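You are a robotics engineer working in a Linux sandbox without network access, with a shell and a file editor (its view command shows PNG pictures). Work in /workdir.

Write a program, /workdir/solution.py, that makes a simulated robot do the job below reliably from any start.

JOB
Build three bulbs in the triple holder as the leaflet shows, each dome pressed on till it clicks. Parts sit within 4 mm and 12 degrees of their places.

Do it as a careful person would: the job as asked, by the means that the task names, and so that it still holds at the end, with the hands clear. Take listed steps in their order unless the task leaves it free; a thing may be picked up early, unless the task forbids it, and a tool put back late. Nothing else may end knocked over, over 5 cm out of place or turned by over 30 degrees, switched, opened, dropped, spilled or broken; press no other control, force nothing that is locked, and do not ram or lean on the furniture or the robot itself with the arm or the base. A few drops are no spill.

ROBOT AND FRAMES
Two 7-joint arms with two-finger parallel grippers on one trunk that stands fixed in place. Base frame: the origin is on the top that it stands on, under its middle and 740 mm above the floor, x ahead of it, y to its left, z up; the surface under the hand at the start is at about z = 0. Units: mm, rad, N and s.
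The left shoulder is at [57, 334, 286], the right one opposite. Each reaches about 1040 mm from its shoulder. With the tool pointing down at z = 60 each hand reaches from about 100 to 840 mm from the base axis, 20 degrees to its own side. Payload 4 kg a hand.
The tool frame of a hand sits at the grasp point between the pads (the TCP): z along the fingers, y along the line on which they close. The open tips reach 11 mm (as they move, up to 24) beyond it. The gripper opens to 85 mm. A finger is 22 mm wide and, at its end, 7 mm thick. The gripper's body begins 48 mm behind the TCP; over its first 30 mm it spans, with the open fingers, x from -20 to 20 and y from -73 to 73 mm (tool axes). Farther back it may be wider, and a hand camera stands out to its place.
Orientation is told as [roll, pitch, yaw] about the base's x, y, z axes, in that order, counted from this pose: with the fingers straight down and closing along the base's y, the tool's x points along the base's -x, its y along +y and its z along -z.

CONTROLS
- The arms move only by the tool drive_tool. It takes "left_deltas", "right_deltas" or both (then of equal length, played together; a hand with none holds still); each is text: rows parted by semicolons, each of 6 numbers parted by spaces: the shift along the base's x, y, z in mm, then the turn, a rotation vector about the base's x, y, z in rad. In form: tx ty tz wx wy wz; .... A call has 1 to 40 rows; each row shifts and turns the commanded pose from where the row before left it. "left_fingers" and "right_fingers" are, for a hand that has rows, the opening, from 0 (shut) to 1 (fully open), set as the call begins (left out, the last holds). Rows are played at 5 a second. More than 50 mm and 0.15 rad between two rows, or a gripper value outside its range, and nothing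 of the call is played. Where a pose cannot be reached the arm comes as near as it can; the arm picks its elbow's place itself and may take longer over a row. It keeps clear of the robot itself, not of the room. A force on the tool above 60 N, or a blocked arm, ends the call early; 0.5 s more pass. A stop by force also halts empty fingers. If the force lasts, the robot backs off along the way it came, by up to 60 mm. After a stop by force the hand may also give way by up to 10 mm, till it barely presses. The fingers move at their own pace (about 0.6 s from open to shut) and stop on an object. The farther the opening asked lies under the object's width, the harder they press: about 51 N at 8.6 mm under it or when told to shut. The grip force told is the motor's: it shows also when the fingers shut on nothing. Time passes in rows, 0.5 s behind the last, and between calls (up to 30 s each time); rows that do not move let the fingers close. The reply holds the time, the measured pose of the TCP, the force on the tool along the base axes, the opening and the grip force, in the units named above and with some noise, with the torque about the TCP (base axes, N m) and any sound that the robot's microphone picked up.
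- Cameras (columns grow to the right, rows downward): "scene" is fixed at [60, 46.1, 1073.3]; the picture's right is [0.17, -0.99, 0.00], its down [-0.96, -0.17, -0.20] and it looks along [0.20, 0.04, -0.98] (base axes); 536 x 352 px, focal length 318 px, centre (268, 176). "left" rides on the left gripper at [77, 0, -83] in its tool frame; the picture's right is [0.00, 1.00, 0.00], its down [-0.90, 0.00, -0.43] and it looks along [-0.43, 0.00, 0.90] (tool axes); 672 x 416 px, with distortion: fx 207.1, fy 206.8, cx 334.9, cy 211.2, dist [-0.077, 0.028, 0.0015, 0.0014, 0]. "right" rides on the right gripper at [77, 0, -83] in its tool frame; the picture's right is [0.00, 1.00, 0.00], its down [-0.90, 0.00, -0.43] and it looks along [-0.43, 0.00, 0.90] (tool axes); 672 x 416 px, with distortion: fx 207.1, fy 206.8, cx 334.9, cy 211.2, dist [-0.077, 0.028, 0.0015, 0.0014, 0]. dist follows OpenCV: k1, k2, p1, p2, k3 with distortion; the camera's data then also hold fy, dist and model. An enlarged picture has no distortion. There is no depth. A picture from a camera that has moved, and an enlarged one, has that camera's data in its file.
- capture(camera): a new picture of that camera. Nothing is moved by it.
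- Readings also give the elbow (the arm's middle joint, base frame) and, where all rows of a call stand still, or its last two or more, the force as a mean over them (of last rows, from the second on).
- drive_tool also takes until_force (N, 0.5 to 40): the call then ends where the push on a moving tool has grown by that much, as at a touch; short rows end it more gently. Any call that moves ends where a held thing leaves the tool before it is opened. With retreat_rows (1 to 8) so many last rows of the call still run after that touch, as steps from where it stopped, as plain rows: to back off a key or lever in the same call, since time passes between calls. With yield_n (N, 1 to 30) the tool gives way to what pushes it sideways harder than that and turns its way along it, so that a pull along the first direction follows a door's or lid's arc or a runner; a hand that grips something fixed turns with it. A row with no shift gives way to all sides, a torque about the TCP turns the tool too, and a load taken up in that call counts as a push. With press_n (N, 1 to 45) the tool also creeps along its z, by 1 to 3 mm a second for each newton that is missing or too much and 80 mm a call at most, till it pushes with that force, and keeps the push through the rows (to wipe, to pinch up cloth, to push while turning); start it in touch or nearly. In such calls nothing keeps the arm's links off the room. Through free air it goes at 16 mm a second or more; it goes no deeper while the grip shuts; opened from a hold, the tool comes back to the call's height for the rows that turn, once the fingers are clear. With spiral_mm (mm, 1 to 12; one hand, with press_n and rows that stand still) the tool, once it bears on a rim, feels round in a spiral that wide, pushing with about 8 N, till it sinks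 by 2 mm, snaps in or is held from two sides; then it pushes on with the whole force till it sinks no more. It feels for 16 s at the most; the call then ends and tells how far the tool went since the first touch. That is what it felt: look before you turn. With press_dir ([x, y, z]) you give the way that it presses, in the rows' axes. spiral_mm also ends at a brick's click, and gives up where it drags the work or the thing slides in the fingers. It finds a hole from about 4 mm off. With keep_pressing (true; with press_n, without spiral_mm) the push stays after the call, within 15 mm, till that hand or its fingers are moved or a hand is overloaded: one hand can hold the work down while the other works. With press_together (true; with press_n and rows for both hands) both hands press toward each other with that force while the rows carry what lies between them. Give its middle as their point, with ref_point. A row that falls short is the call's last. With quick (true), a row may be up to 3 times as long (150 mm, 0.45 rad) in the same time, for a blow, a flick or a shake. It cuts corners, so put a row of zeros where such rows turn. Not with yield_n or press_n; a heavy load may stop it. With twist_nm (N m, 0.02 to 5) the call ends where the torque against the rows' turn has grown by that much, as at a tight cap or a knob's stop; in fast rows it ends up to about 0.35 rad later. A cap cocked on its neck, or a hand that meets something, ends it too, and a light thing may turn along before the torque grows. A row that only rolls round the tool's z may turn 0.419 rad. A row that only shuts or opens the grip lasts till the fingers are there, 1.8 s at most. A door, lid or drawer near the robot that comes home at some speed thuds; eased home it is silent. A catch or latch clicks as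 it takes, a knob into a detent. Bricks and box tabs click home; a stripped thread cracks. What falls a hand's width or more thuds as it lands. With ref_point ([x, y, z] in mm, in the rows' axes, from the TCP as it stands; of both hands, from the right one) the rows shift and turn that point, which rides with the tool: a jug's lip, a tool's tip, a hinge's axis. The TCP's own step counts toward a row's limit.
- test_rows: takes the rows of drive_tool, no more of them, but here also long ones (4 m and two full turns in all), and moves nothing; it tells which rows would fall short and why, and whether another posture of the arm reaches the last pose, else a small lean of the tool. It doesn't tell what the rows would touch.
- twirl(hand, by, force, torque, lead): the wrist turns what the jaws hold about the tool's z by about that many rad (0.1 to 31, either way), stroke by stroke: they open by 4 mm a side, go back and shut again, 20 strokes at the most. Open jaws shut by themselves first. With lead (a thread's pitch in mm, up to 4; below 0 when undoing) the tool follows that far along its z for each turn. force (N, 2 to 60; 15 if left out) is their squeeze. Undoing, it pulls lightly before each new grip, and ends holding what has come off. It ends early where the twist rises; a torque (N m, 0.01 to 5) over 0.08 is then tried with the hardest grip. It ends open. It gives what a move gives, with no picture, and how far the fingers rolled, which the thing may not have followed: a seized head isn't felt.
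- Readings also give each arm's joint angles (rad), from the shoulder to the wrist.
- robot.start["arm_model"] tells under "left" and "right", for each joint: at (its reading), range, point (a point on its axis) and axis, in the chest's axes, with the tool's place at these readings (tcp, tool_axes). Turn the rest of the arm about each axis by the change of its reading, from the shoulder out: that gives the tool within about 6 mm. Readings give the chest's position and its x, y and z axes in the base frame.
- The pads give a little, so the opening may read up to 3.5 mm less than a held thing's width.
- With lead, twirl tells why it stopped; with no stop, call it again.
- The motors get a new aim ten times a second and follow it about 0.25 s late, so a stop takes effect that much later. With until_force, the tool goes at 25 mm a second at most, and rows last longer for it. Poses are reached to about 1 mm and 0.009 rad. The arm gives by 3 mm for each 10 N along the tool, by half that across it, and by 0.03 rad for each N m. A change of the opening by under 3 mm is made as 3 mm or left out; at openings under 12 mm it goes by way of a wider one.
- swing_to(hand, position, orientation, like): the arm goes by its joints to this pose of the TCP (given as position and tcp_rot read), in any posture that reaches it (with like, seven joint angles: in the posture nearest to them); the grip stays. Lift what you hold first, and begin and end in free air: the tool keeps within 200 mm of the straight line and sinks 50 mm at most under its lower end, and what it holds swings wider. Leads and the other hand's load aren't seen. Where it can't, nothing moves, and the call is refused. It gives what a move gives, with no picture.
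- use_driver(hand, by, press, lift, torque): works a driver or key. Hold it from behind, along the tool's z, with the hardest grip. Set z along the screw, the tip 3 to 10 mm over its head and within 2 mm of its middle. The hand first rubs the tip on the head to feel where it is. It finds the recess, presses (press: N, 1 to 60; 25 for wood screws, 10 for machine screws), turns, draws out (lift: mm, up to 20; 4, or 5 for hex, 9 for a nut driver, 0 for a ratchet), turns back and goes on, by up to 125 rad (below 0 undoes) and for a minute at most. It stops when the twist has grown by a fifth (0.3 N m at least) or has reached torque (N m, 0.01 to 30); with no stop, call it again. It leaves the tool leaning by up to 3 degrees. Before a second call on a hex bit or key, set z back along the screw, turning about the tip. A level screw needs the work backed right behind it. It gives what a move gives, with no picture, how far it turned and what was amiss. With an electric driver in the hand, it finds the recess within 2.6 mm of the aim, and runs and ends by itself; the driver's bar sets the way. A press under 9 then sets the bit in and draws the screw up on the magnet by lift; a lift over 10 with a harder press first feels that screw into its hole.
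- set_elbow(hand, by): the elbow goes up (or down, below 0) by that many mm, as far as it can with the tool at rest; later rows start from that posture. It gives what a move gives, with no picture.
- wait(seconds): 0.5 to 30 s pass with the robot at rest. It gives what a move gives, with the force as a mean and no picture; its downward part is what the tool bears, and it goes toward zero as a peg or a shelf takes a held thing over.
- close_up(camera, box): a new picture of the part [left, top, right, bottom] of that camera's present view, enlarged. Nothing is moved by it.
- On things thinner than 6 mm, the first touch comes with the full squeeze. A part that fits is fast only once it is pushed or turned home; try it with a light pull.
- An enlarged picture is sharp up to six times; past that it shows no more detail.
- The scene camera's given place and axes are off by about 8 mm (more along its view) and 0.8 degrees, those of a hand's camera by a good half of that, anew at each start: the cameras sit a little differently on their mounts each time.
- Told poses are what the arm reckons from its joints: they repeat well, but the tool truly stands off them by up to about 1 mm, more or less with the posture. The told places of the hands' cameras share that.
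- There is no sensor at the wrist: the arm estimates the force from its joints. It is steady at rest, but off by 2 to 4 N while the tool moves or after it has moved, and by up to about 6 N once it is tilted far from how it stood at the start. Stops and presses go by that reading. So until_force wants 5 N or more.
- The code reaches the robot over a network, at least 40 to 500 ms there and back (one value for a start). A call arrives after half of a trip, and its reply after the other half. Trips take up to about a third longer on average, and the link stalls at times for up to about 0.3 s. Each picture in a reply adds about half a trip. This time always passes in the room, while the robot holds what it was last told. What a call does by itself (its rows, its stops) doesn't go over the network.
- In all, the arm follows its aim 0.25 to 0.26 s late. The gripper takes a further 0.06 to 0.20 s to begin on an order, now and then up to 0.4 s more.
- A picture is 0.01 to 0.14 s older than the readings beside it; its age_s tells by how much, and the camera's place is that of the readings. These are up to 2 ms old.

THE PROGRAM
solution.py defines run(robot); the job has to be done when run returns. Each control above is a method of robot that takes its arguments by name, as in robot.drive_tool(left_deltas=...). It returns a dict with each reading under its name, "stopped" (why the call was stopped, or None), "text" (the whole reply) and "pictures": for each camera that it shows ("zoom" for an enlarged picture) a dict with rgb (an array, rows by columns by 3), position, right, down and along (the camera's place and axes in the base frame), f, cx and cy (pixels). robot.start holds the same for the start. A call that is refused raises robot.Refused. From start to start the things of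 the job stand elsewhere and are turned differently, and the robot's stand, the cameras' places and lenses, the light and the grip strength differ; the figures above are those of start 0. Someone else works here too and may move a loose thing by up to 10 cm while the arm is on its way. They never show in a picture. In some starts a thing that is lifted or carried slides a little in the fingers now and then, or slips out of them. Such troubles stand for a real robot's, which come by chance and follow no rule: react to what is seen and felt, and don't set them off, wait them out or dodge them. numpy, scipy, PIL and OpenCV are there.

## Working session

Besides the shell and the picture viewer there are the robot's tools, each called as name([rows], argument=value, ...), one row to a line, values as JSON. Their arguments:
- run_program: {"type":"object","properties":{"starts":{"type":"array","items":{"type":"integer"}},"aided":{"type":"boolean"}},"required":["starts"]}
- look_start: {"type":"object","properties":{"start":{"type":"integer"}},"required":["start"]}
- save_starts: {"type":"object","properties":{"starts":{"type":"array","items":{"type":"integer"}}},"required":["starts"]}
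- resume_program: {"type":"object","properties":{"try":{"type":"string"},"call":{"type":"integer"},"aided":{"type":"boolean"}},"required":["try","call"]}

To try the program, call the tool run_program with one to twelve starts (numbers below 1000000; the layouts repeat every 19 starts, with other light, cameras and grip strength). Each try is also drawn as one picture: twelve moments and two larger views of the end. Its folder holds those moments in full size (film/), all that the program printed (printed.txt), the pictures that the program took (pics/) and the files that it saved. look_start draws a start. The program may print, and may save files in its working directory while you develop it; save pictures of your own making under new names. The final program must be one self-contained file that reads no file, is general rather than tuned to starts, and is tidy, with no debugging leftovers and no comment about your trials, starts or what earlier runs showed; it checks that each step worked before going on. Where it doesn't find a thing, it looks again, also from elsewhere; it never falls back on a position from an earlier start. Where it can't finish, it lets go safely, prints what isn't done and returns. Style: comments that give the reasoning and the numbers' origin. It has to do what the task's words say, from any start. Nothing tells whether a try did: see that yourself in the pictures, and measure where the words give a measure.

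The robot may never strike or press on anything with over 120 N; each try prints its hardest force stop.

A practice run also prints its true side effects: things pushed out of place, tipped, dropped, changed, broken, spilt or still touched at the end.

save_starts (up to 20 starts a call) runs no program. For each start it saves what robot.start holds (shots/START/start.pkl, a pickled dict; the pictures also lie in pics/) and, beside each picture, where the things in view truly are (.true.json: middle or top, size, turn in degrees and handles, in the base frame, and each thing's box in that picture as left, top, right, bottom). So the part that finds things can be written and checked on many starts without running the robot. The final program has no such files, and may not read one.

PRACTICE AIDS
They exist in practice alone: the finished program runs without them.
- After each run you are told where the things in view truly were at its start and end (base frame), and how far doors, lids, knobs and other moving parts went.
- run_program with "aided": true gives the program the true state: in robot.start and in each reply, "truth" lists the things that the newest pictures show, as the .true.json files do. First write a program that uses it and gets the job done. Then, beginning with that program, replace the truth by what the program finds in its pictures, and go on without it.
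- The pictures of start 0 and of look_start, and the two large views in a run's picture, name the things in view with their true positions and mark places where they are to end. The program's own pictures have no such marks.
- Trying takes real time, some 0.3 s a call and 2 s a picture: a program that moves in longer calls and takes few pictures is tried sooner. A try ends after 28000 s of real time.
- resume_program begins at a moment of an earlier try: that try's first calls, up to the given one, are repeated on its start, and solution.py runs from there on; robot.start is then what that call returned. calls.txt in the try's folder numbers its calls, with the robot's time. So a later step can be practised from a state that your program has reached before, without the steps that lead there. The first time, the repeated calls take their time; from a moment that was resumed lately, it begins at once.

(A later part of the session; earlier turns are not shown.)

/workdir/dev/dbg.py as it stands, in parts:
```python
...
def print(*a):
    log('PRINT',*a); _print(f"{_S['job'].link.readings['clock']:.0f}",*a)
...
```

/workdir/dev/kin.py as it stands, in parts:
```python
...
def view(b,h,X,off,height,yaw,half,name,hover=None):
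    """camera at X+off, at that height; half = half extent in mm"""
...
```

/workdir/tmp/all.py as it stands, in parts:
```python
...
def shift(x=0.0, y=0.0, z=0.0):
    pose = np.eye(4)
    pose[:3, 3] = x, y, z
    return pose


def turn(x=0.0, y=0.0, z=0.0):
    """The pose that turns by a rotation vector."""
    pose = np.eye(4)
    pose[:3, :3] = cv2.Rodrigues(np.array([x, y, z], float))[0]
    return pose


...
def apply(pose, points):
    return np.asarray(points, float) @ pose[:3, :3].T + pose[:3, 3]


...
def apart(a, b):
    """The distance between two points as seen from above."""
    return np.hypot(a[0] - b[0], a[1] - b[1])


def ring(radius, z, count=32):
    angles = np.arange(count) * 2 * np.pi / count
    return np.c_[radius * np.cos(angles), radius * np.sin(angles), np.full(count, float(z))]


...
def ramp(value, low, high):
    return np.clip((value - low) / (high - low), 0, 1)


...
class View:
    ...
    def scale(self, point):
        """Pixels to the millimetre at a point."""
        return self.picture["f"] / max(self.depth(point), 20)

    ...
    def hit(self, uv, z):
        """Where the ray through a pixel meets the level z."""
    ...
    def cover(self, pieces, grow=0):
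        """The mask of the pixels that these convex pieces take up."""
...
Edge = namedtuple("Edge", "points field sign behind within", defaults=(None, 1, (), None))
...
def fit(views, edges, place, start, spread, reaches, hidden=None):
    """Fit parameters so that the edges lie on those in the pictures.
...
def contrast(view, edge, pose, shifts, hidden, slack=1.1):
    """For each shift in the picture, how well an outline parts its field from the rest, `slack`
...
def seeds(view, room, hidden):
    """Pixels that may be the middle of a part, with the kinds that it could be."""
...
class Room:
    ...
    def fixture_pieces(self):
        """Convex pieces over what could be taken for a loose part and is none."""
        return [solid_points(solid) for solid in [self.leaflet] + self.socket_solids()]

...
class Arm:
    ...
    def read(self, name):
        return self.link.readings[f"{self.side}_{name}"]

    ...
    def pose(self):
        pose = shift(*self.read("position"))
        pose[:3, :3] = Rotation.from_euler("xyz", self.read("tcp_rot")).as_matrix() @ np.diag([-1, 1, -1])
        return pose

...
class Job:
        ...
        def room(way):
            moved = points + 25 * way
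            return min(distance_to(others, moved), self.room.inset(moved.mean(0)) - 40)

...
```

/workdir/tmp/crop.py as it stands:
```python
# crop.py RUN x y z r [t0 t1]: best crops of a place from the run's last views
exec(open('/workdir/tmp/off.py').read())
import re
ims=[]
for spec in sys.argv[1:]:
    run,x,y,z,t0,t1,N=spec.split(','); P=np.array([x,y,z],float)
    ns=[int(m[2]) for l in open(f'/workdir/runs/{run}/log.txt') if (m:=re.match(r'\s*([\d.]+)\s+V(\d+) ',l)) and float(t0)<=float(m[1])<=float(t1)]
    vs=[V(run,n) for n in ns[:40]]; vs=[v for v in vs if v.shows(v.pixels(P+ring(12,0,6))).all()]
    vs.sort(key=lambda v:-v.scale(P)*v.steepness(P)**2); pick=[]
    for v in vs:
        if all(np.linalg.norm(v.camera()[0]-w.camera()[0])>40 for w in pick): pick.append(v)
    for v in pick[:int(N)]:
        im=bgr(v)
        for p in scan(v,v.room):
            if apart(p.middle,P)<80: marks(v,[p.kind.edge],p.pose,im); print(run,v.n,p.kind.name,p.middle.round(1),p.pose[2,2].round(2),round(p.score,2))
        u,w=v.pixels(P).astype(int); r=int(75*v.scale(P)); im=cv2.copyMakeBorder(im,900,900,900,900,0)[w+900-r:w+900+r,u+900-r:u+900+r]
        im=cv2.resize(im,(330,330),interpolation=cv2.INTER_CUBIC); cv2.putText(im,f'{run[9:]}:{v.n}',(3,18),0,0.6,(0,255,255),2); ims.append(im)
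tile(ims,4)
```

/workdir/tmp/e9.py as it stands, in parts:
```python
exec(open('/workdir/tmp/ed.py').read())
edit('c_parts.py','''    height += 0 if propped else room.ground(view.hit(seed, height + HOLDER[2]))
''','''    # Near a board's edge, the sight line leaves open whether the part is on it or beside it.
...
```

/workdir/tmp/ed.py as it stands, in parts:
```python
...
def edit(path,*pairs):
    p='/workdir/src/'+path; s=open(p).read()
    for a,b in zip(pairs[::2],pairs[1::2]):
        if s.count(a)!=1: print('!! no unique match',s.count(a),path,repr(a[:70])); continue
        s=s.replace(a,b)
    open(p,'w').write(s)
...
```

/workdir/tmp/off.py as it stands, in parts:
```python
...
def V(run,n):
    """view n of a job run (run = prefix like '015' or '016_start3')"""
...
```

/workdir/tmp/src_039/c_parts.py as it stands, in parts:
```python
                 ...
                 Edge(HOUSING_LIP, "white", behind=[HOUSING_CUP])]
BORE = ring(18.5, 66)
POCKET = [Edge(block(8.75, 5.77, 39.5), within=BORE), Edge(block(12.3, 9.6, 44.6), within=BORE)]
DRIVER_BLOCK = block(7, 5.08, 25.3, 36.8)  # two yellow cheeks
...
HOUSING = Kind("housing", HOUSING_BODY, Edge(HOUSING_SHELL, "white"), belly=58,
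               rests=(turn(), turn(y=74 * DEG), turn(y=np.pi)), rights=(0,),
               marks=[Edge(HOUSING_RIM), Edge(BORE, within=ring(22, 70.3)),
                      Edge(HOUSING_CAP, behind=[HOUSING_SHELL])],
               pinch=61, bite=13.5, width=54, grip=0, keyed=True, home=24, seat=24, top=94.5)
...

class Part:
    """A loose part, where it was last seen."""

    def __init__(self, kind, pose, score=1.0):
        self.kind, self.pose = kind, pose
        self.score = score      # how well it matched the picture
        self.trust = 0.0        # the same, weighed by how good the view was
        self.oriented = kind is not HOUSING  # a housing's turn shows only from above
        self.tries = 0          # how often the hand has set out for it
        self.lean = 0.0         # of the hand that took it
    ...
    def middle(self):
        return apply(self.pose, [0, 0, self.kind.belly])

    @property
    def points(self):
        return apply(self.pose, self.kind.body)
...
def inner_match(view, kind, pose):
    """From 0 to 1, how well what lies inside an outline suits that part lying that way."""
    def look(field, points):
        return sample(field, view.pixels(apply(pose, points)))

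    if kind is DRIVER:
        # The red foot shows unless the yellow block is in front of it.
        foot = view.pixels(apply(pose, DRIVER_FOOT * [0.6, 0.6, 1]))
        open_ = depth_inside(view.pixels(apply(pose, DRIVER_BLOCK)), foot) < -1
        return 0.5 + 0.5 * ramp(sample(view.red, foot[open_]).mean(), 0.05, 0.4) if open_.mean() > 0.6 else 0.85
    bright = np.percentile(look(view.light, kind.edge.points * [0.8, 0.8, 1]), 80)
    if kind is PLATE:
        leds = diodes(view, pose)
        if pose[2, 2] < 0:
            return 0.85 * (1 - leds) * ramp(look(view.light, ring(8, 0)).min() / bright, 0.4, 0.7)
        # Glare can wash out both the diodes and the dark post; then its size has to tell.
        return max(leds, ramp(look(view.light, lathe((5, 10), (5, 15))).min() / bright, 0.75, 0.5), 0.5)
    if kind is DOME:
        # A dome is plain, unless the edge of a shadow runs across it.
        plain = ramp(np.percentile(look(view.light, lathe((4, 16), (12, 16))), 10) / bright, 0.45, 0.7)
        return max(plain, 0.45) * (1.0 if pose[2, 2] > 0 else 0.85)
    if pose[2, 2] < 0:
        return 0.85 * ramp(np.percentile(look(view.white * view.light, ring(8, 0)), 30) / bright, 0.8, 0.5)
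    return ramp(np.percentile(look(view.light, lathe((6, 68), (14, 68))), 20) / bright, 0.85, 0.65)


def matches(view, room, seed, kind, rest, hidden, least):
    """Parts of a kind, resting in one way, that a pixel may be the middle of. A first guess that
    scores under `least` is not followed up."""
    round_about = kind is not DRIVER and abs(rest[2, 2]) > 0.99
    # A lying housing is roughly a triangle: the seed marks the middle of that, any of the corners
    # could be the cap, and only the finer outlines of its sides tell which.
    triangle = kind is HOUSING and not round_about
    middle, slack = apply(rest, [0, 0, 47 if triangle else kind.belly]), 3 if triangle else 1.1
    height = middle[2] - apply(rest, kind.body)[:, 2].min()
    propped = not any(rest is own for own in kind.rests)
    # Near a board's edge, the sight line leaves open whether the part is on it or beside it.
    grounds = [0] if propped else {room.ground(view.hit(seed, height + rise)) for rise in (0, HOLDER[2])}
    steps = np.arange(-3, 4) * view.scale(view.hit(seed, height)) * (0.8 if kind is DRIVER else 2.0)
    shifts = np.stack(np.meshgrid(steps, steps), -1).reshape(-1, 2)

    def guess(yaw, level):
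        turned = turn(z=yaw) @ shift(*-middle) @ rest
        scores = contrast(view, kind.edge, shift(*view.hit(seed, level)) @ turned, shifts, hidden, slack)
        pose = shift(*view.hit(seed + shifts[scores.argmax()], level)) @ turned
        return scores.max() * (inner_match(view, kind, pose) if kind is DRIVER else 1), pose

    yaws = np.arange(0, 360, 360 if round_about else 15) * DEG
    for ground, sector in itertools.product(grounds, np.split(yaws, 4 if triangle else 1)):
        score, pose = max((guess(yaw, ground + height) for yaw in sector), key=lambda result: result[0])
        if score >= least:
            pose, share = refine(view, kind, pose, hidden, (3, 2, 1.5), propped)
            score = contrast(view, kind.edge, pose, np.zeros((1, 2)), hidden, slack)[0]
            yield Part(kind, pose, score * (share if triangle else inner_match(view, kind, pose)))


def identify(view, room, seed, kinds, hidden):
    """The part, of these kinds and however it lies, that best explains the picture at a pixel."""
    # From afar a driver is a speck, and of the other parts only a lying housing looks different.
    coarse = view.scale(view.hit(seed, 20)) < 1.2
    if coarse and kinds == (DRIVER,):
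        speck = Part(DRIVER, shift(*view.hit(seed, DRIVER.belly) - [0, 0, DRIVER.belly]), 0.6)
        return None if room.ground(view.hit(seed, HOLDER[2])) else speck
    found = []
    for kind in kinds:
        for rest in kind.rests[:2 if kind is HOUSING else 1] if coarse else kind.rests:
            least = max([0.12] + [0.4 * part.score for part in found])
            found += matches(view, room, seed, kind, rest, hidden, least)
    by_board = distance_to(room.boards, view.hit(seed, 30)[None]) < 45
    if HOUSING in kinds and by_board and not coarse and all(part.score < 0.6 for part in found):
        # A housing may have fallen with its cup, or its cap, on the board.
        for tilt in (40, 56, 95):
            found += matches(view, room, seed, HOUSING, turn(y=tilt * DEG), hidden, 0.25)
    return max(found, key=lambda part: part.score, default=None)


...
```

```bash
cd /workdir && cat dev/dbg.py dev/chaos.py; cat tmp/t46.py; cat tmp/ed.py
```

```text
# ======== dev hooks ========
import pickle,time,functools,traceback
np.set_printoptions(precision=2,suppress=True,linewidth=200)
_S=dict(n=0,job=None,depth=0,t0=time.time())
def log(*a):
    j=_S['job']; t=j.link.readings['clock'] if j else 0
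    open("log.txt","a").write(f"{t:7.1f} "+"  "*_S['depth']+" ".join(map(str,a))+"\n")
_print=print
def print(*a):
    log('PRINT',*a); _print(f"{_S['job'].link.readings['clock']:.0f}",*a)
def _d(x):
    if isinstance(x,Part): return f"<{x.kind.name} {x.middle.round(1)} yaw {np.degrees(bearing(x.pose[:2,0])):.0f} zz {x.pose[2,2]:.2f} s{x.score:.2f} t{x.trust:.2f} o{int(x.oriented)}>"
    if isinstance(x,Pick): return f'Pick({x.arm.side} h{x.heading/DEG:.0f} l{x.held.lean/DEG:.0f} w{x.width:.1f})'
    if isinstance(x,Kind): return x.name
    if isinstance(x,Arm): return x.side
    if isinstance(x,View): return f"V{getattr(x,'n','?')}"
    if isinstance(x,np.ndarray):
        if x.shape==(4,4): return f"P{x[:3,3].round(2)}h{np.degrees(bearing(x[:2,0])):.1f}z{x[:3,2].round(3).tolist()}"
        return str(x.round(3).tolist()) if x.size<12 else f'arr{x.shape}'
    if isinstance(x,(list,tuple)): return '('+', '.join(_d(y) for y in x[:14])+')'
    if isinstance(x,(float,np.floating)): return f'{x:.2f}'
    if callable(x): return 'fn'
    return str(x)
def _wrap(f,name,skip=0,after=None):
    @functools.wraps(f)
    def g(*a,**k):
        log(name,*[_d(x) for x in a[skip:]]); _S['depth']+=1; t=time.process_time()
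        try:
            r=f(*a,**k)
            if r is not None or after: log('->',_d(r),after(*a) if after else '',f'cpu{time.process_time()-t:.1f}')
            return r
        except Trouble as e:
            log('!!',e); raise
        finally: _S['depth']-=1
    return g
for _n in 'calibrate search inspect next_pair fetch take set_down find_seat insert lower press touch settle shed roll_clear finish recover face'.split():
    if hasattr(Job,_n): setattr(Job,_n,_wrap(getattr(Job,_n),_n,1,{'calibrate':lambda j,a:f'{a.fix[:3]} {np.degrees(a.fix[3:])} {_d(a.holder)}'}.get(_n)))
measure_held=_wrap(measure_held,'measure_held'); is_home=_wrap(is_home,'is_home'); turn_to_pocket=_wrap(turn_to_pocket,'pocket')
Room.note_parts=_wrap(Room.note_parts,'note_parts',1,lambda r,v:'\n'+'\n'.join(' '*20+_d(p) for p in r.parts if len(v)>1 or not getattr(p,'_seen',0) and not setattr(p,'_seen',1)))
_vi=View.__init__
def _vinit(self,picture,arm):
    _vi(self,picture,arm); self.n=_S['n']; _S['n']+=1
    pic={k:v for k,v in picture.items() if k!='rgb'}; pic['png']=cv2.imencode('.png',picture['rgb'][...,::-1])[1]
    r=arm.room
    pickle.dump(dict(picture=pic,side=arm.side,readings={k:v for k,v in arm.link.readings.items() if k not in('pictures','truth')},fix=arm.fix,cast=arm.cast,
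        held=arm.held and (arm.held.kind.name,arm.held.pose),holder=arm.holder,
        room=dict(outline=r.outline,leaflet=r.leaflet and tuple(r.leaflet),boards=[tuple(b) for b in r.boards],holder=r.holder,built=list(r.built),parts=[(p.kind.name,p.pose) for p in r.parts])),open(f'v{self.n:03d}.pkl','wb'))
    log(f'V{self.n}',arm.side,'f',round(picture['f']))
View.__init__=_vinit
_call=Link.call
def _lcall(self,control,**k):
    r=_call(self,control,**k); _S['calls']=_S.get('calls',0)+1
    side=k.get('hand') or ('left' if 'left_deltas' in k else 'right')
    log('.',control[:5],side[0],len(k.get(side+'_deltas','').split(';')),{a.replace(side+'_',''):round(b,2) for a,b in k.items() if isinstance(b,(int,float))} or '',r[side+'_position'],'F',r[side+'_ft_force'],'g',r[side+'_finger_gap'],'q3',r[side+'_joint angles'][2],'ez',round(r[side+'_elbow'][2]),r['stopped'] or '',r.get('heard') or '','REACH' if 'out of reach' in r['text'] else '')
    return r
Link.call=_lcall
_test=Arm.test
def _atest(self,legs):
    ok=_test(self,legs)
    if not ok: log('test failed',self.side,_d(legs[-1][1]))
    return ok
Arm.test=_atest
_ji=Job.__init__
def _jinit(self,robot):
    _ji(self,robot); _S['job']=self
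Job.__init__=_jinit
_run=run
def run(robot):
    try: _run(robot)
    except Exception:
        log(traceback.format_exc()); raise
    finally: _print('filled',_S['job'].filled,'views',_S['n'],'calls',_S.get('calls'),'cpu',round(time.process_time()),'wall',round(time.time()-_S['t0']))

# ======== practice only: drop one part of each kind on its way ========
_C=dict(todo=None,on=False)
_ins=Job.insert
def _cinsert(self,arm,socket):
    if _C['todo'] is None:
        _C['rng']=np.random.default_rng(int(abs(self.link.robot.start['left_position'][0]*1000)+self.link.readings['clock']*10))
        _C['todo']={k:int(_C['rng'].integers(3)) for k in KINDS if k.name.split()[0] in CHAOS}
    k=arm.held.kind
    if k in _C['todo']:
        _C['todo'][k]-=1
        _C['on']=_C['todo'][k]<0
    try: return _ins(self,arm,socket)
    finally: _C['on']=False
Job.insert=_cinsert
_follow=Arm.follow
def _cfollow(self,legs):
    if not(_C['on'] and self.held): return _follow(self,legs)
    _C['on']=False; k=self.held.kind; del _C['todo'][k]
    rows=[self.row_count(*l) for l in legs]; at=int(_C['rng'].integers(sum(rows)))
    for leg,n in zip(legs,rows):
        if at>=n: _follow(self,[leg]); at-=n; continue
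        P=self.leg(leg[0],leg[1],n,leg[2])
        if at: _follow(self,[(leg[0],P[at],leg[2])])
        log('CHAOS drop',k.name,self.pose[:3,3].round()); _print('drop',k.name,self.pose[:3,3].round())
        g=self.held.gap; self.held.gap=None
        self.drive((P[at:]+[P[-1]]*3)[:4],min(g+12,85)); self.set_gap(k.grip)
        raise Trouble(f"a {k.name} slipped")
Arm.follow=_cfollow
_cap=Arm.capture
def _tcap(self):
    r=self.link.robot.capture(camera=self.side); v=View(r['pictures'][self.side],self)
    t=r.get('truth'); t=t.get('things') if isinstance(t,dict) else t
    if t: log('TRUTH',[(x['name'].split()[-1][:4],*[round(c) for c in x['centre']]) for x in t if 'centre' in x and x['name'].split()[-1] in('housing','driver','plate','dome') and round(x['centre'][2]) not in {'housing':(35,59),'driver':(19,69),'plate':(8,98),'dome':(16,104)}[x['name'].split()[-1]]] or '')
    return v
Arm.capture=_tcap
CHAOS=('housing','driver','diode','dome')
import re,glob
for R in sorted(glob.glob('/workdir/runs/03[3-9]_start*')+glob.glob('/workdir/runs/04*_start*')):
    L=open(R+'/log.txt').read().split('\n'); out=[]
    for i,l in enumerate(L):
        m=re.search(r'take <(\w[\w ]*?) \[.*zz (\S+) .*Pick\(\w+ h\S+ l(\S+)',l)
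        if m and float(m[2])<0.9:
            z=nx=None
            for k in L[i+1:i+140]:
                if ' take <' in k: break
                t=re.search(r"until_force': 6} \[\S+ \S+ (\S+)\]",k)
                if t and z is None: z=round(float(t[1]))
                t=re.search(r'-> <'+m[1]+r' \[.*zz (\S+)',k)
                if t and z is not None: nx=t[1]; break
            if z is not None: out.append(f'{m[1][:3]}{m[2]} l{m[3]} z{z}>{nx}')
    if out: print(R[14:],'; '.join(out))
import sys
def edit(path,*pairs):
    p='/workdir/src/'+path; s=open(p).read()
    for a,b in zip(pairs[::2],pairs[1::2]):
        if s.count(a)!=1: print('!! no unique match',s.count(a),path,repr(a[:70])); continue
        s=s.replace(a,b)
    open(p,'w').write(s)
def replace_def(path,name,new):
    """replace a def (function or method) by name, up to the next line at the same or lower indent"""
    p='/workdir/src/'+path; L=open(p).read().split('\n')
    i=[k for k,l in enumerate(L) if l.strip().startswith(f'def {name}(')]
    assert len(i)==1,(name,i); i=i[0]; ind=len(L[i])-len(L[i].lstrip()); j=i+1
    while j<len(L) and (not L[j].strip() or len(L[j])-len(L[j].lstrip())>ind): j+=1
    while not L[j-1].strip(): j-=1
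    L[i:j]=new.strip('\n').split('\n') if new.strip() else []
    open(p,'w').write('\n'.join(L))
```

```bash
cd /workdir && python tmp/crop.py 040_start110,139,-163,20,385,760,8 && grep -n "hous" runs/040_start110/log.txt | awk '$2>380 || 1' | grep -E "<housing|PRINT" | sed -n 1,200p | tail -50 | cut -c1-150
```

```text
040_start110 51 housing [ 134.9 -186.1   26.6] 0.28 0.61
040_start110 51 diode plate [ 146.7 -215.7    2. ] 1.0 0.65
040_start110 80 housing [ 134.7 -187.4   26.6] 0.28 0.57
040_start110 80 diode plate [ 146.3 -217.2    2. ] 1.0 0.68
040_start110 57 dome [125.9 -84.5  11. ] 1.0 0.76
040_start110 57 housing [ 134.7 -188.    26.6] 0.28 0.56
040_start110 58 housing [ 134.3 -187.4   26.6] 0.28 0.39
040_start110 58 diode plate [ 146.2 -217.3    2. ] 1.0 0.67
040_start110 62 housing [ 134.5 -187.2   26.6] 0.28 0.39
040_start110 62 housing [124.3 -91.6  26.6] 0.28 0.42
040_start110 62 diode plate [ 146.2 -216.9    2. ] 1.0 0.58
040_start110 63 dome [119.4 -86.5  11. ] 1.0 0.72
040_start110 63 housing [ 133.3 -187.9   26.6] 0.28 0.67
103:                    <housing [189.4  72.9  58. ] yaw -0 zz 1.00 s0.94 t0.75 o0>
106:                    <housing [135.2 -19.6  58. ] yaw 0 zz 1.00 s0.98 t0.68 o0>
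107:                    <housing [ 141.9 -122.4   58. ] yaw -0 zz 1.00 s0.79 t0.63 o0>
117:  137.9   -> (<housing [189.4  72.9  58. ] yaw -0 zz 1.00 s0.94 t0.75 o0>, 2)  cpu0.0
118:  137.9 inspect <housing [189.4  72.9  58. ] yaw -0 zz 1.00 s0.94 t0.75 o0>
130:                    <housing [189.4  73.1  58. ] yaw -0 zz 1.00 s0.95 t1.68 o0>
133:                    <housing [135.2 -19.6  58. ] yaw 0 zz 1.00 s0.98 t0.68 o0>
134:                    <housing [ 141.9 -122.4   58. ] yaw -0 zz 1.00 s0.79 t0.63 o0>
144:  165.2   -> <housing [189.4  73.1  58. ] yaw 125 zz 1.00 s0.95 t1.68 o1>  cpu1.5
145:  165.2 fetch <housing [189.4  73.1  58. ] yaw 125 zz 1.00 s0.95 t1.68 o1> 2
148:  171.2   take <housing [189.4  73.1  58. ] yaw 125 zz 1.00 s0.95 t1.68 o1> Pick(left h290 l0 w54.1)
161:  183.9 PRINT Trying again: a housing slipped.
174:                    <housing [134.3 -18.2  58. ] yaw -0 zz 1.00 s0.95 t0.72 o0>
178:                    <housing [ 141.9 -122.4   58. ] yaw -0 zz 1.00 s0.79 t0.63 o0>
194:  193.5 PRINT Trying again: a housing is not in its place.
203:                    <housing [134.2 -18.4  58. ] yaw 0 zz 1.00 s0.95 t0.76 o0>
318:                    <housing [134.2 -18.4  58. ] yaw 0 zz 1.00 s0.95 t0.76 o0>
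346:                    <housing [134.2 -18.4  58. ] yaw 0 zz 1.00 s0.95 t0.76 o0>
373:                    <housing [134.2 -18.4  58. ] yaw 0 zz 1.00 s0.95 t0.76 o0>
381:  340.2   -> (<housing [134.2 -18.4  58. ] yaw 0 zz 1.00 s0.95 t0.76 o0>, 2)  cpu13.9
382:  340.2 inspect <housing [134.2 -18.4  58. ] yaw 0 zz 1.00 s0.95 t0.76 o0>
393:                    <housing [134.5 -19.4  58. ] yaw 0 zz 1.00 s0.78 t1.38 o0>
407:  349.3   -> <housing [134.5 -19.4  58. ] yaw 9 zz 1.00 s0.78 t1.38 o1>  cpu1.6
408:  349.3 fetch <housing [134.5 -19.4  58. ] yaw 9 zz 1.00 s0.78 t1.38 o1> 2
413:  358.3   take <housing [134.5 -19.4  58. ] yaw 9 zz 1.00 s0.78 t1.38 o1> Pick(right h24 l0 w54.1)
424:  369.7   measure_held V41 <housing [ 0.1  0.  10.6] yaw 15 zz -1.00 s1.00 t0.00 o0>
535:                    <housing [125.9 -83.   12.3] yaw -180 zz -1.00 s0.63 t0.49 o0>
561:                    <housing [125.9 -83.   12.3] yaw -180 zz -1.00 s0.63 t0.49 o0>
584:                    <housing [125.9 -83.   12.3] yaw -180 zz -1.00 s0.63 t0.49 o0>
587:  478.1   -> (<housing [125.9 -83.   12.3] yaw -180 zz -1.00 s0.63 t0.49 o0>, 1)  cpu10.7
588:  478.1 inspect <housing [125.9 -83.   12.3] yaw -180 zz -1.00 s0.63 t0.49 o0>
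609:  482.6 PRINT Trying again: a housing is not where it was.
784:  606.3 PRINT Trying again: no housing was found.
806:  614.4 PRINT Trying again: a housing is not in its place.
954:  712.5 PRINT Trying again: no housing was found.
977:  719.7 PRINT Trying again: a housing is not in its place.
1143:  827.1 PRINT Trying again: no housing was found.
1165:  835.2 PRINT Trying again: a housing is not in its place.
1313:  934.8 PRINT Trying again: no housing was found.
1336:  942.5 PRINT Trying again: a housing is not in its place.
1500: 1046.2 PRINT Trying again: no housing was found.
1522: 1053.9 PRINT Trying again: a housing is not in its place.
1670: 1151.0 PRINT Trying again: no housing was found.
1692: 1158.3 PRINT Stopped: a housing is not in its place. Not fitted: 2 of the housings, 3 of the drivers, 3 of the diode plates, 3 of the domes.
```

View /workdir/tmp/m.png

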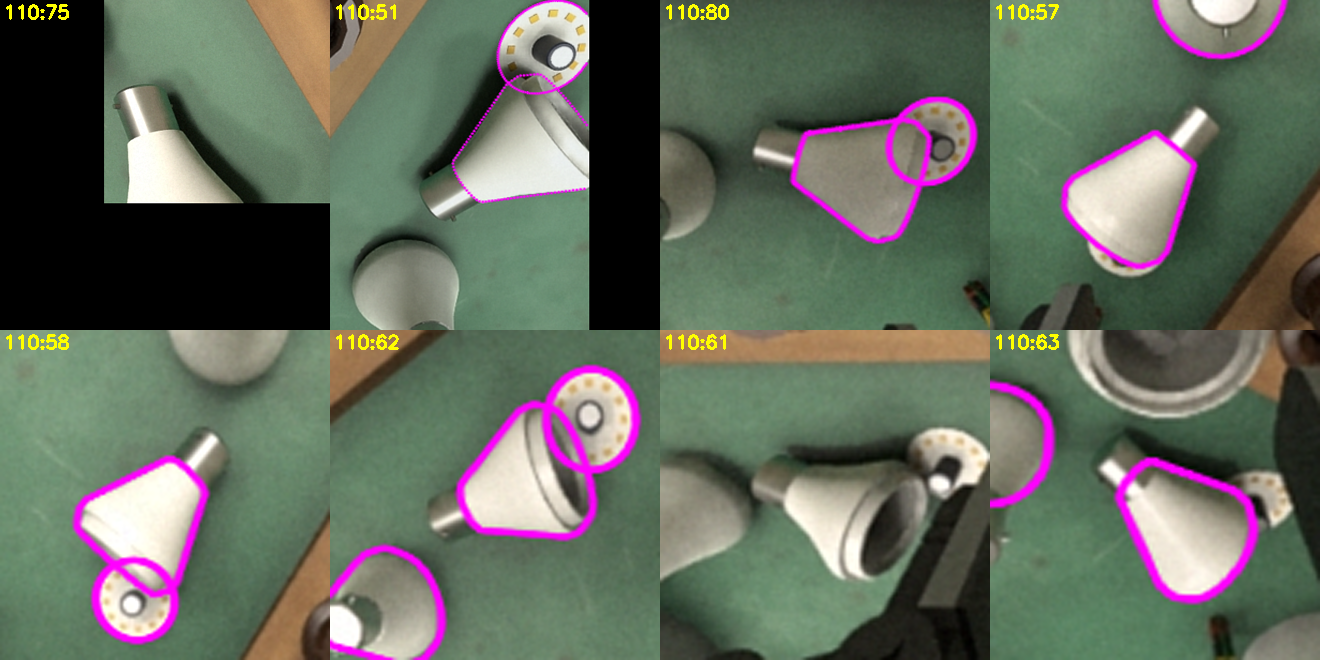

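```bash
cd /workdir && python tmp/crop.py 040_start110,126,-83,35,385,1160,12 | grep -v "\[ 13[0-9].[0-9] -18"; cat src/c_fit.py
```

```text
040_start110 56 dome [125.9 -84.5  11. ] 1.0 0.77
040_start110 51 housing [125.9 -83.   12.3] -1.0 0.63
040_start110 62 housing [124.3 -91.6  26.6] 0.28 0.42
040_start110 47 dome [125.5 -88.   11. ] 1.0 0.61
040_start110 81 dome [125.5 -89.7  11. ] 1.0 0.62
040_start110 63 dome [119.4 -86.5  11. ] 1.0 0.72
040_start110 64 dome [127.7 -91.4  11. ] 1.0 0.66
040_start110 64 dome [127.5 -83.9  11. ] 1.0 0.39
040_start110 45 dome [119.4 -82.1  11. ] 1.0 0.67
040_start110 61 dome [118.9 -75.8  11. ] 1.0 0.62
# ---------------------------------------------------------------------------------------------
# Fitting outlines to pictures
# ---------------------------------------------------------------------------------------------

# The outline of a convex set of points. Crossing it outward, the view's `field` falls (sign 1)
# or rises (-1); without a field any step in colour will do. It does not show behind the pieces
# in `behind`, nor outside the piece `within`.
Edge = namedtuple("Edge", "points field sign behind within", defaults=(None, 1, (), None))


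def hull_of(uv):
    """Indices of the convex hull, in the order that puts its outside on the right."""
    return cv2.convexHull(uv.astype(np.float32), returnPoints=False)[:, 0]


def depth_inside(piece_uv, uv):
    """How many pixels each of `uv` lies inside the hull of `piece_uv`."""
    corners = piece_uv[hull_of(piece_uv)]
    sides = np.roll(corners, -1, 0) - corners
    inward = np.c_[-sides[:, 1], sides[:, 0]] / np.maximum(np.hypot(*sides.T), 1e-9)[:, None]
    return (uv @ inward.T - (corners * inward).sum(1)).min(1)


def trace(edge, project, count=64):
    """Points evenly spread over the part of an outline that the thing itself does not hide,
    with their outward normals in the picture."""
    uv = project(edge.points)
    loop = hull_of(uv)
    loop = np.r_[loop, loop[0]]
    sides = np.diff(uv[loop], axis=0)
    lengths = np.maximum(np.hypot(*sides.T), 1e-9)
    ends = np.cumsum(lengths)
    along = (np.arange(count) + 0.5) / count * ends[-1]
    side = np.searchsorted(ends, along)
    rest = ((ends[side] - along) / lengths[side])[:, None]
    points = edge.points[loop[side]] * rest + edge.points[loop[side + 1]] * (1 - rest)
    normals = np.c_[sides[side, 1], -sides[side, 0]] / lengths[side, None]
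    keep = np.ones(count, bool)
    for piece in edge.behind:
        keep &= depth_inside(project(piece), project(points)) < -1.5
    if edge.within is not None:
        keep &= depth_inside(project(edge.within), project(points)) > 2
    return points[keep], normals[keep]


def find_steps(view, edge, uv, normals, reach):
    """Search along the normals for the edge: how far out it lies, and whether it was found."""
    offsets = np.arange(-reach - 2, reach + 2.1, 0.5)
    places = uv[:, None] + offsets[:, None] * normals[:, None]

    def slope(field, blur):
        return 2 * gaussian_filter1d(sample(field, places), 2 * blur, axis=1, order=1, mode="nearest")

    # The step in colour tells just where an edge is; the field tells whether it is the right one.
    strength = np.sqrt(sum(slope(view.rgb[..., channel], 0.8) ** 2 for channel in range(3)))
    if edge.field:
        strength *= ramp(-edge.sign * slope(getattr(view, edge.field), 1.5), 0.02, 0.15)
    best = strength[:, 4:-4].argmax(1) + 4
    before, peak, after = (strength[np.arange(len(uv)), best + step] for step in (-1, 0, 1))
    between = 0.25 * (before - after) / np.minimum(before - 2 * peak + after, -1e-6)
    return offsets[best] + between.clip(-0.5, 0.5), (peak > 2.5) & (peak >= before) & (peak >= after)


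def fit(views, edges, place, start, spread, reaches, hidden=None):
    """Fit parameters so that the edges lie on those in the pictures.

    `place(x)` gives the thing's pose and the camera's fix (None to leave it); `spread` tells how
    far each parameter may be from its start. The search narrows through `reaches` (mm).
    Returns the parameters and the share of the outline in view that was found.
    """
    start, spread = np.array(start, float), np.array(spread, float)
    x, share = start.copy(), 0.0

    def projector(view, x):
        pose, fix = place(x)
        return lambda points: view.pixels(apply(pose, points), fix)

    for reach in reaches:
        marks, in_view = [], 0
        for view in views:
            project = projector(view, x)
            for edge in edges:
                points, normals = trace(edge, project)
                shown = view.shows(project(points), hidden(view) if hidden else None)
                if shown.sum() < 3:
                    continue
                points, normals, uv = points[shown], normals[shown], project(points[shown])
                scale = view.scale(apply(place(x)[0], points.mean(0)))
                offsets, found = find_steps(view, edge, uv, normals, max(reach * scale, 1.5))
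                marks.append((view, points[found], normals[found],
                              (uv + offsets[:, None] * normals)[found], scale))
                in_view += len(points)
        if sum(len(mark[1]) for mark in marks) < 8:
            return x, 0.0

        def misses(x):
            """In pixels."""
            return np.concatenate([((projector(view, x)(points) - found) * normals).sum(1)
                                   for view, points, normals, found, _ in marks])

        scales = np.concatenate([np.full(len(mark[1]), mark[4]) for mark in marks])
        # An edge is good to 0.4 pixels and the shapes to 0.15 mm; neighbouring marks share
        # their error, so four count as one.
        noise = np.hypot(0.4, 0.15 * scales)
        tolerance = np.maximum(2 * noise, reach * scales / 2)
        for _ in range(4):
            miss = misses(x)
            slopes = np.stack([(misses(x + step) - miss) / 1e-4 for step in np.eye(len(x)) * 1e-4], 1)
            weights = 1 / (1 + (miss / tolerance) ** 2) ** 2 / (4 * noise ** 2)
            x = x - np.linalg.solve((slopes.T * weights) @ slopes + np.diag(spread ** -2),
                                    (slopes.T * weights) @ miss + (x - start) / spread ** 2)
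        share = (np.abs(misses(x)) < 3 * noise).sum() / in_view
    return x, share


def contrast(view, edge, pose, shifts, hidden, slack=1.1):
    """For each shift in the picture, how well an outline parts its field from the rest, `slack`
    to either side of it."""
    def project(points):
        return view.pixels(apply(pose, points))

    points, normals = trace(edge, project, 40)
    uv = project(points) + shifts[:, None]
    inner = max(1.2, slack * view.scale(pose[:3, 3]))
    # Blur carries the white more than a pixel out over a darker ground.
    outer = max(inner, 2.5) if edge.field == "white" else inner
    field, shown = getattr(view, edge.field), view.shows(uv, hidden)
    # An outline that is mostly hidden proves little.
    return (((sample(field, uv - inner * normals) - sample(field, uv + outer * normals)) * shown).sum(1)
            / np.maximum(shown.sum(1), 28))
```

View /workdir/tmp/m.png

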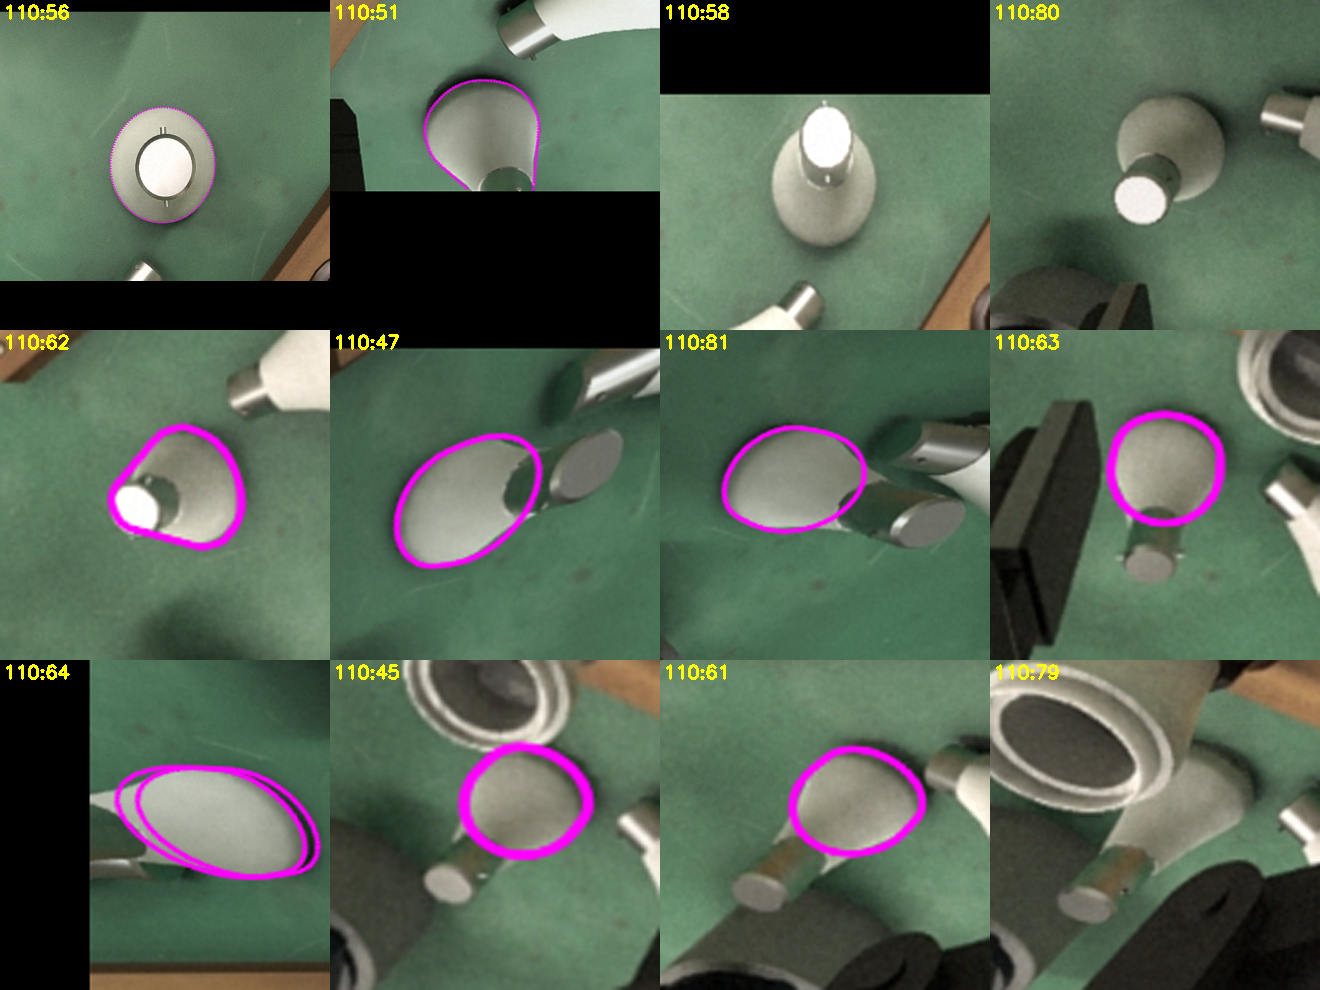

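```bash
cd /workdir && cat > tmp/e1.py <<'EOF'
exec(open('/workdir/tmp/ed.py').read())
edit('c_parts.py',
'''        return 0.85 * ramp(np.percentile(look(view.white * view.light, ring(8, 0)), 30) / bright, 0.8, 0.5)
''','''        # On its head its outline is much like a dome's, so the sharp end of its cap counts the more.
        _, share = fit([view], [HOUSING_END], lambda x: (shift(*x) @ pose, None), [0, 0], [2, 2], (4, 2, 1))
        return 1.3 * ramp(share, 0.5, 0.85)
''',
'''BORE = ring(18.5, 66)
''','''HOUSING_END = Edge(ring(10.7, 0))
BORE = ring(18.5, 66)
''',
'''    """From 0 to 1, how well what lies inside an outline suits that part lying that way."""''',
'''    """From 0 to about 1, how well what lies inside an outline suits that part lying that way."""''',
'''        for rest in kind.rests[:2 if kind is HOUSING else 1] if coarse else kind.rests:''',
'''        for rest in kind.rests[:1] if coarse and kind is not HOUSING else kind.rests:''',
'''    # From afar a driver is a speck, and of the other parts only a lying housing looks different.''',
'''    # From afar a driver is a speck, and of the other parts only a housing shows how it lies.''',
'''        return apply(self.pose, [0, 0, self.kind.belly])

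    @property
    def points''','''        return apply(self.pose, [0, 0, middle_of(self.kind, self.pose)])

    @property
    def points''',
'''class Part:
''','''def middle_of(kind, pose):
    """How far along its axis a part's outline has its middle. A lying housing's is a triangle."""
    return 47 if kind is HOUSING and abs(pose[2, 2]) < 0.97 else kind.belly


class Part:
''',
'''    # A lying housing is roughly a triangle: the seed marks the middle of that, any of the corners
    # could be the cap, and only the finer outlines of its sides tell which.''',
'''    # Any corner of a lying housing's triangle could be the cap: only the finer outlines of its
    # sides tell which.''',
'''apply(rest, [0, 0, 47 if triangle else kind.belly]), 3''','''apply(rest, [0, 0, middle_of(kind, rest)]), 3''')
EOF
python tmp/e1.py; python tmp/crop.py 040_start110,126,-83,35,385,1160,12 | grep -v "\[ 13[0-9].[0-9] -1[78]"; cat tmp/t37.py tmp/t38.py
```

```text
040_start110 56 dome [125.9 -84.5  11. ] 1.0 0.77
040_start110 51 dome [122.7 -80.7  11. ] 1.0 0.46
040_start110 62 housing [126.1 -83.4  12.3] -1.0 0.44
040_start110 47 housing [126.7 -84.3  12.3] -1.0 0.81
040_start110 81 dome [125.5 -89.7  11. ] 1.0 0.62
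040_start110 63 housing [123.4 -85.2  12.3] -1.0 0.8
040_start110 64 dome [127.7 -91.4  11. ] 1.0 0.66
040_start110 64 dome [127.5 -83.9  11. ] 1.0 0.39
040_start110 45 housing [122.5 -83.1  12.3] -1.0 0.87
040_start110 61 housing [121.8 -79.7  12.3] -1.0 0.88
# survey detection vs truth: t37.py srcdir out.pkl  (threshold lowered so that it can be swept)
import sys
S=sys.argv[1]
exec(open('/workdir/tmp/off.py').read().replace('/workdir/src/',f'/workdir/{S}/').replace("exec(compile(src,","src=src.replace('part.score <= 0.3','part.score <= 0.2')\nexec(compile(src,").replace("open('/workdir/tmp/all.py','w').write(src)",""))
import re
out=[]; t=time.process_time()
for R in sorted(glob.glob('/workdir/runs/03[34]_start*')+glob.glob('/workdir/runs/026_start[34]*')):
    run=os.path.basename(R); L=open(R+'/log.txt').read(); s=int(run[9:])
    m=re.search(r'note_parts \(([^)]*)\)',L)
    if not m: continue
    T=[x for x in truth(s) if x[0] in NAME.values()]
    room=V(run,20).room; room.built=[0,0,0]; fix={}
    for k in range(17,9,-1):
        d=pickle.load(open(f'{R}/v{k+3:03d}.pkl','rb')); fix.setdefault(d['side'],d['fix'])
    for k in range(17,70):
        d=pickle.load(open(f'{R}/v{k:03d}.pkl','rb')); fix[d['side']]=d['fix']
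    for n in range(9):
        room.leaflet=room.leaflet._replace(taper=np.tan(24*DEG)); v=V(run,n); v.arm.fix=fix[v.arm.side]
        for p in scan(v,room):
            near=min(T,key=lambda x:apart(x[1:3],p.middle)); d=apart(near[1:3],p.middle)
            st='ok' if d<12 and near[0]==NAME[p.kind.name] and p.upright else 'wrong' if d<36 else 'ghost'
            out.append((run,n,p.kind.name,st,near[:3],p.score,p.trust,p.middle,p.pose[2,2]))
pickle.dump(out,open(sys.argv[2],'wb')); print(len(out),time.process_time()-t)
import pickle,sys,numpy as np
from collections import Counter
for f in sys.argv[1:]:
    o=pickle.load(open(f,'rb'))
    for th in (0.3,0.35,0.4,0.45):
        q=[x for x in o if x[5]>th and x[2]!='driver']
        best={}
        for x in q:
            if x[3]!='ghost' and ((x[0],x[4]) not in best or x[6]>best[x[0],x[4]][6]): best[x[0],x[4]]=x
        print(f,th,dict(Counter(x[3] for x in q)),'final',dict(Counter(x[3] for x in best.values())),'median',[round(float(np.median([x[5] for x in q if x[3]=='ok' and x[2]==k])),2) for k in('housing','diode plate','dome')])
```

View /workdir/tmp/m.png

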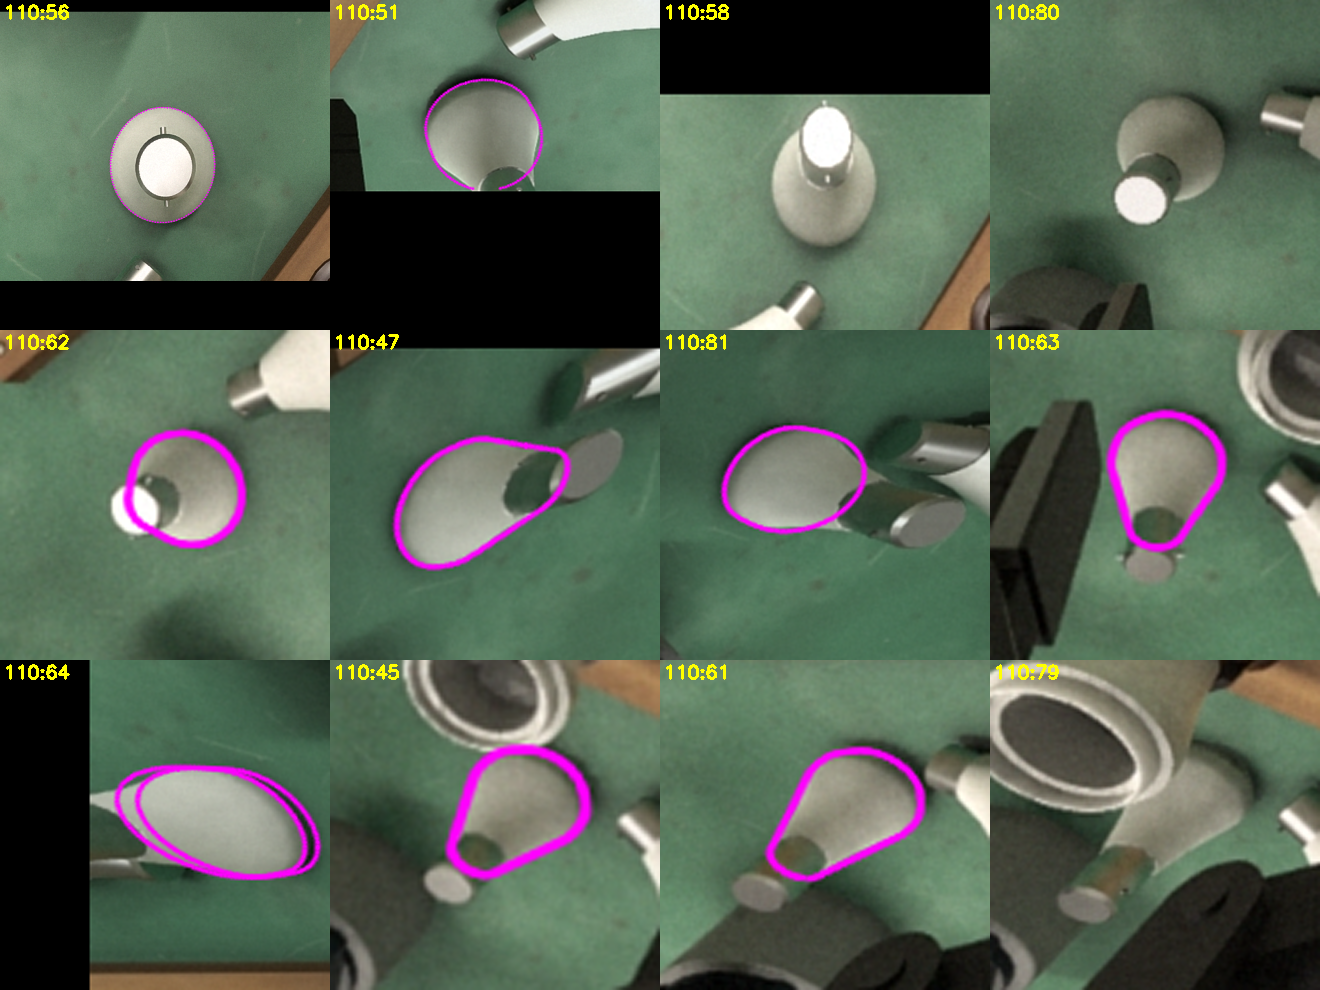

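```bash
cd /workdir && cat > tmp/t47.py <<'EOF'
exec(open('/workdir/tmp/off.py').read())
pose=shift(126,-84,70.3)@turn(y=np.pi)
for n in (56,58,80,62,47,81,63,45,61):
    v=V('040_start110',n); o=[]
    for r in (9,9.5,10,10.5,11):
        x,s=fit([v],[Edge(ring(r,0))],lambda x:(shift(*x)@pose,None),[0,0],[2,2],(4,2,1)); o.append(round(s,2))
    hid=v.robot|v.cover(v.room.fixture_pieces(),grow=2)
    sd=[s for s,k in seeds(v,v.room,hid) if apart(v.hit(s,20),(126,-84))<45]
    print(n,round(v.scale(pose[:3,3]),1),o,contrast(v,HOUSING.edge,pose,np.zeros((1,2)),hid),[v.hit(s,12).round() for s in sd])
EOF
python tmp/t47.py
```

```text
56 4.3 [np.float64(0.44), np.float64(1.0), np.float64(0.73), np.float64(0.62), np.float64(0.5)] [0.81] [array([125., -83.,  12.])]
58 1.2 [np.float64(0.7), np.float64(1.0), np.float64(1.0), np.float64(0.53), np.float64(0.59)] [0.52] [array([125., -84.,  12.])]
80 1.3 [np.float64(0.62), np.float64(1.0), np.float64(1.0), np.float64(0.72), np.float64(0.44)] [0.57] [array([128., -84.,  12.])]
62 0.9 [np.float64(0.97), np.float64(1.0), np.float64(1.0), np.float64(0.83), np.float64(0.62)] [0.63] [array([127., -85.,  12.])]
47 1.1 [np.float64(0.67), np.float64(0.75), np.float64(0.81), np.float64(0.8), np.float64(0.78)] [0.68] [array([128., -83.,  12.])]
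81 1.3 [np.float64(0.77), np.float64(0.89), np.float64(0.88), np.float64(0.66), np.float64(0.72)] [0.63] [array([129., -89.,  12.])]
63 0.9 [np.float64(0.88), np.float64(0.88), np.float64(0.81), np.float64(0.78), np.float64(0.59)] [0.67] [array([126., -83.,  12.])]
45 0.7 [np.float64(1.0), np.float64(1.0), np.float64(1.0), np.float64(1.0), np.float64(0.95)] [0.62] [array([119., -85.,  12.])]
61 0.9 [np.float64(0.82), np.float64(0.82), np.float64(0.88), np.float64(0.96), np.float64(1.0)] [0.58] [array([124., -77.,  12.])]
```

```bash
cd /workdir && sed -i 's/HOUSING_END = Edge(ring(10.7, 0))/HOUSING_END = Edge(ring(9.6, 0))/' src/c_parts.py && python tmp/crop.py 040_start110,126,-83,35,385,1160,12 | grep -v "\[ 13[0-9].[0-9] -1[78]"; (python tmp/t37.py src tmp/r41.pkl && python tmp/t38.py tmp/r41.pkl) 2>&1 | tail; ls tmp/*.pkl | tail -20; nproc
```

```text
040_start110 56 housing [125.9 -84.6  12.3] -1.0 1.05
040_start110 51 dome [122.7 -80.7  11. ] 1.0 0.46
040_start110 58 housing [125.7 -84.2  12.3] -1.0 0.68
040_start110 80 housing [125.7 -84.2  12.3] -1.0 0.74
040_start110 62 housing [126.1 -83.4  12.3] -1.0 0.82
040_start110 47 housing [126.7 -84.3  12.3] -1.0 0.65
040_start110 81 housing [126.7 -85.2  12.3] -1.0 0.92
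040_start110 63 housing [123.4 -85.2  12.3] -1.0 0.89
040_start110 64 dome [127.7 -91.4  11. ] 1.0 0.66
040_start110 64 dome [127.5 -83.9  11. ] 1.0 0.39
040_start110 45 housing [122.5 -83.1  12.3] -1.0 0.87
040_start110 61 dome [118.9 -75.8  11. ] 1.0 0.62
1561 258.036567478
tmp/r41.pkl 0.3 {'ok': 1199, 'ghost': 13, 'wrong': 5} final {'ok': 225} median [0.84, 0.99, 0.9]
tmp/r41.pkl 0.35 {'ok': 1199, 'ghost': 13, 'wrong': 5} final {'ok': 225} median [0.84, 0.99, 0.9]
tmp/r41.pkl 0.4 {'ok': 1197, 'ghost': 9, 'wrong': 3} final {'ok': 225} median [0.84, 0.99, 0.9]
tmp/r41.pkl 0.45 {'ok': 1181, 'ghost': 6, 'wrong': 2} final {'ok': 225} median [0.84, 0.99, 0.9]
tmp/room10.pkl
tmp/room11.pkl
tmp/room12.pkl
tmp/room13.pkl
tmp/room14.pkl
tmp/room15.pkl
tmp/room16.pkl
tmp/room17.pkl
tmp/room18.pkl
tmp/room2.pkl
tmp/room3.pkl
tmp/room4.pkl
tmp/room5.pkl
tmp/room6.pkl
tmp/room7.pkl
tmp/room8.pkl
tmp/room9.pkl
tmp/t37_b.pkl
tmp/t37_c.pkl
tmp/yl.pkl
2
```

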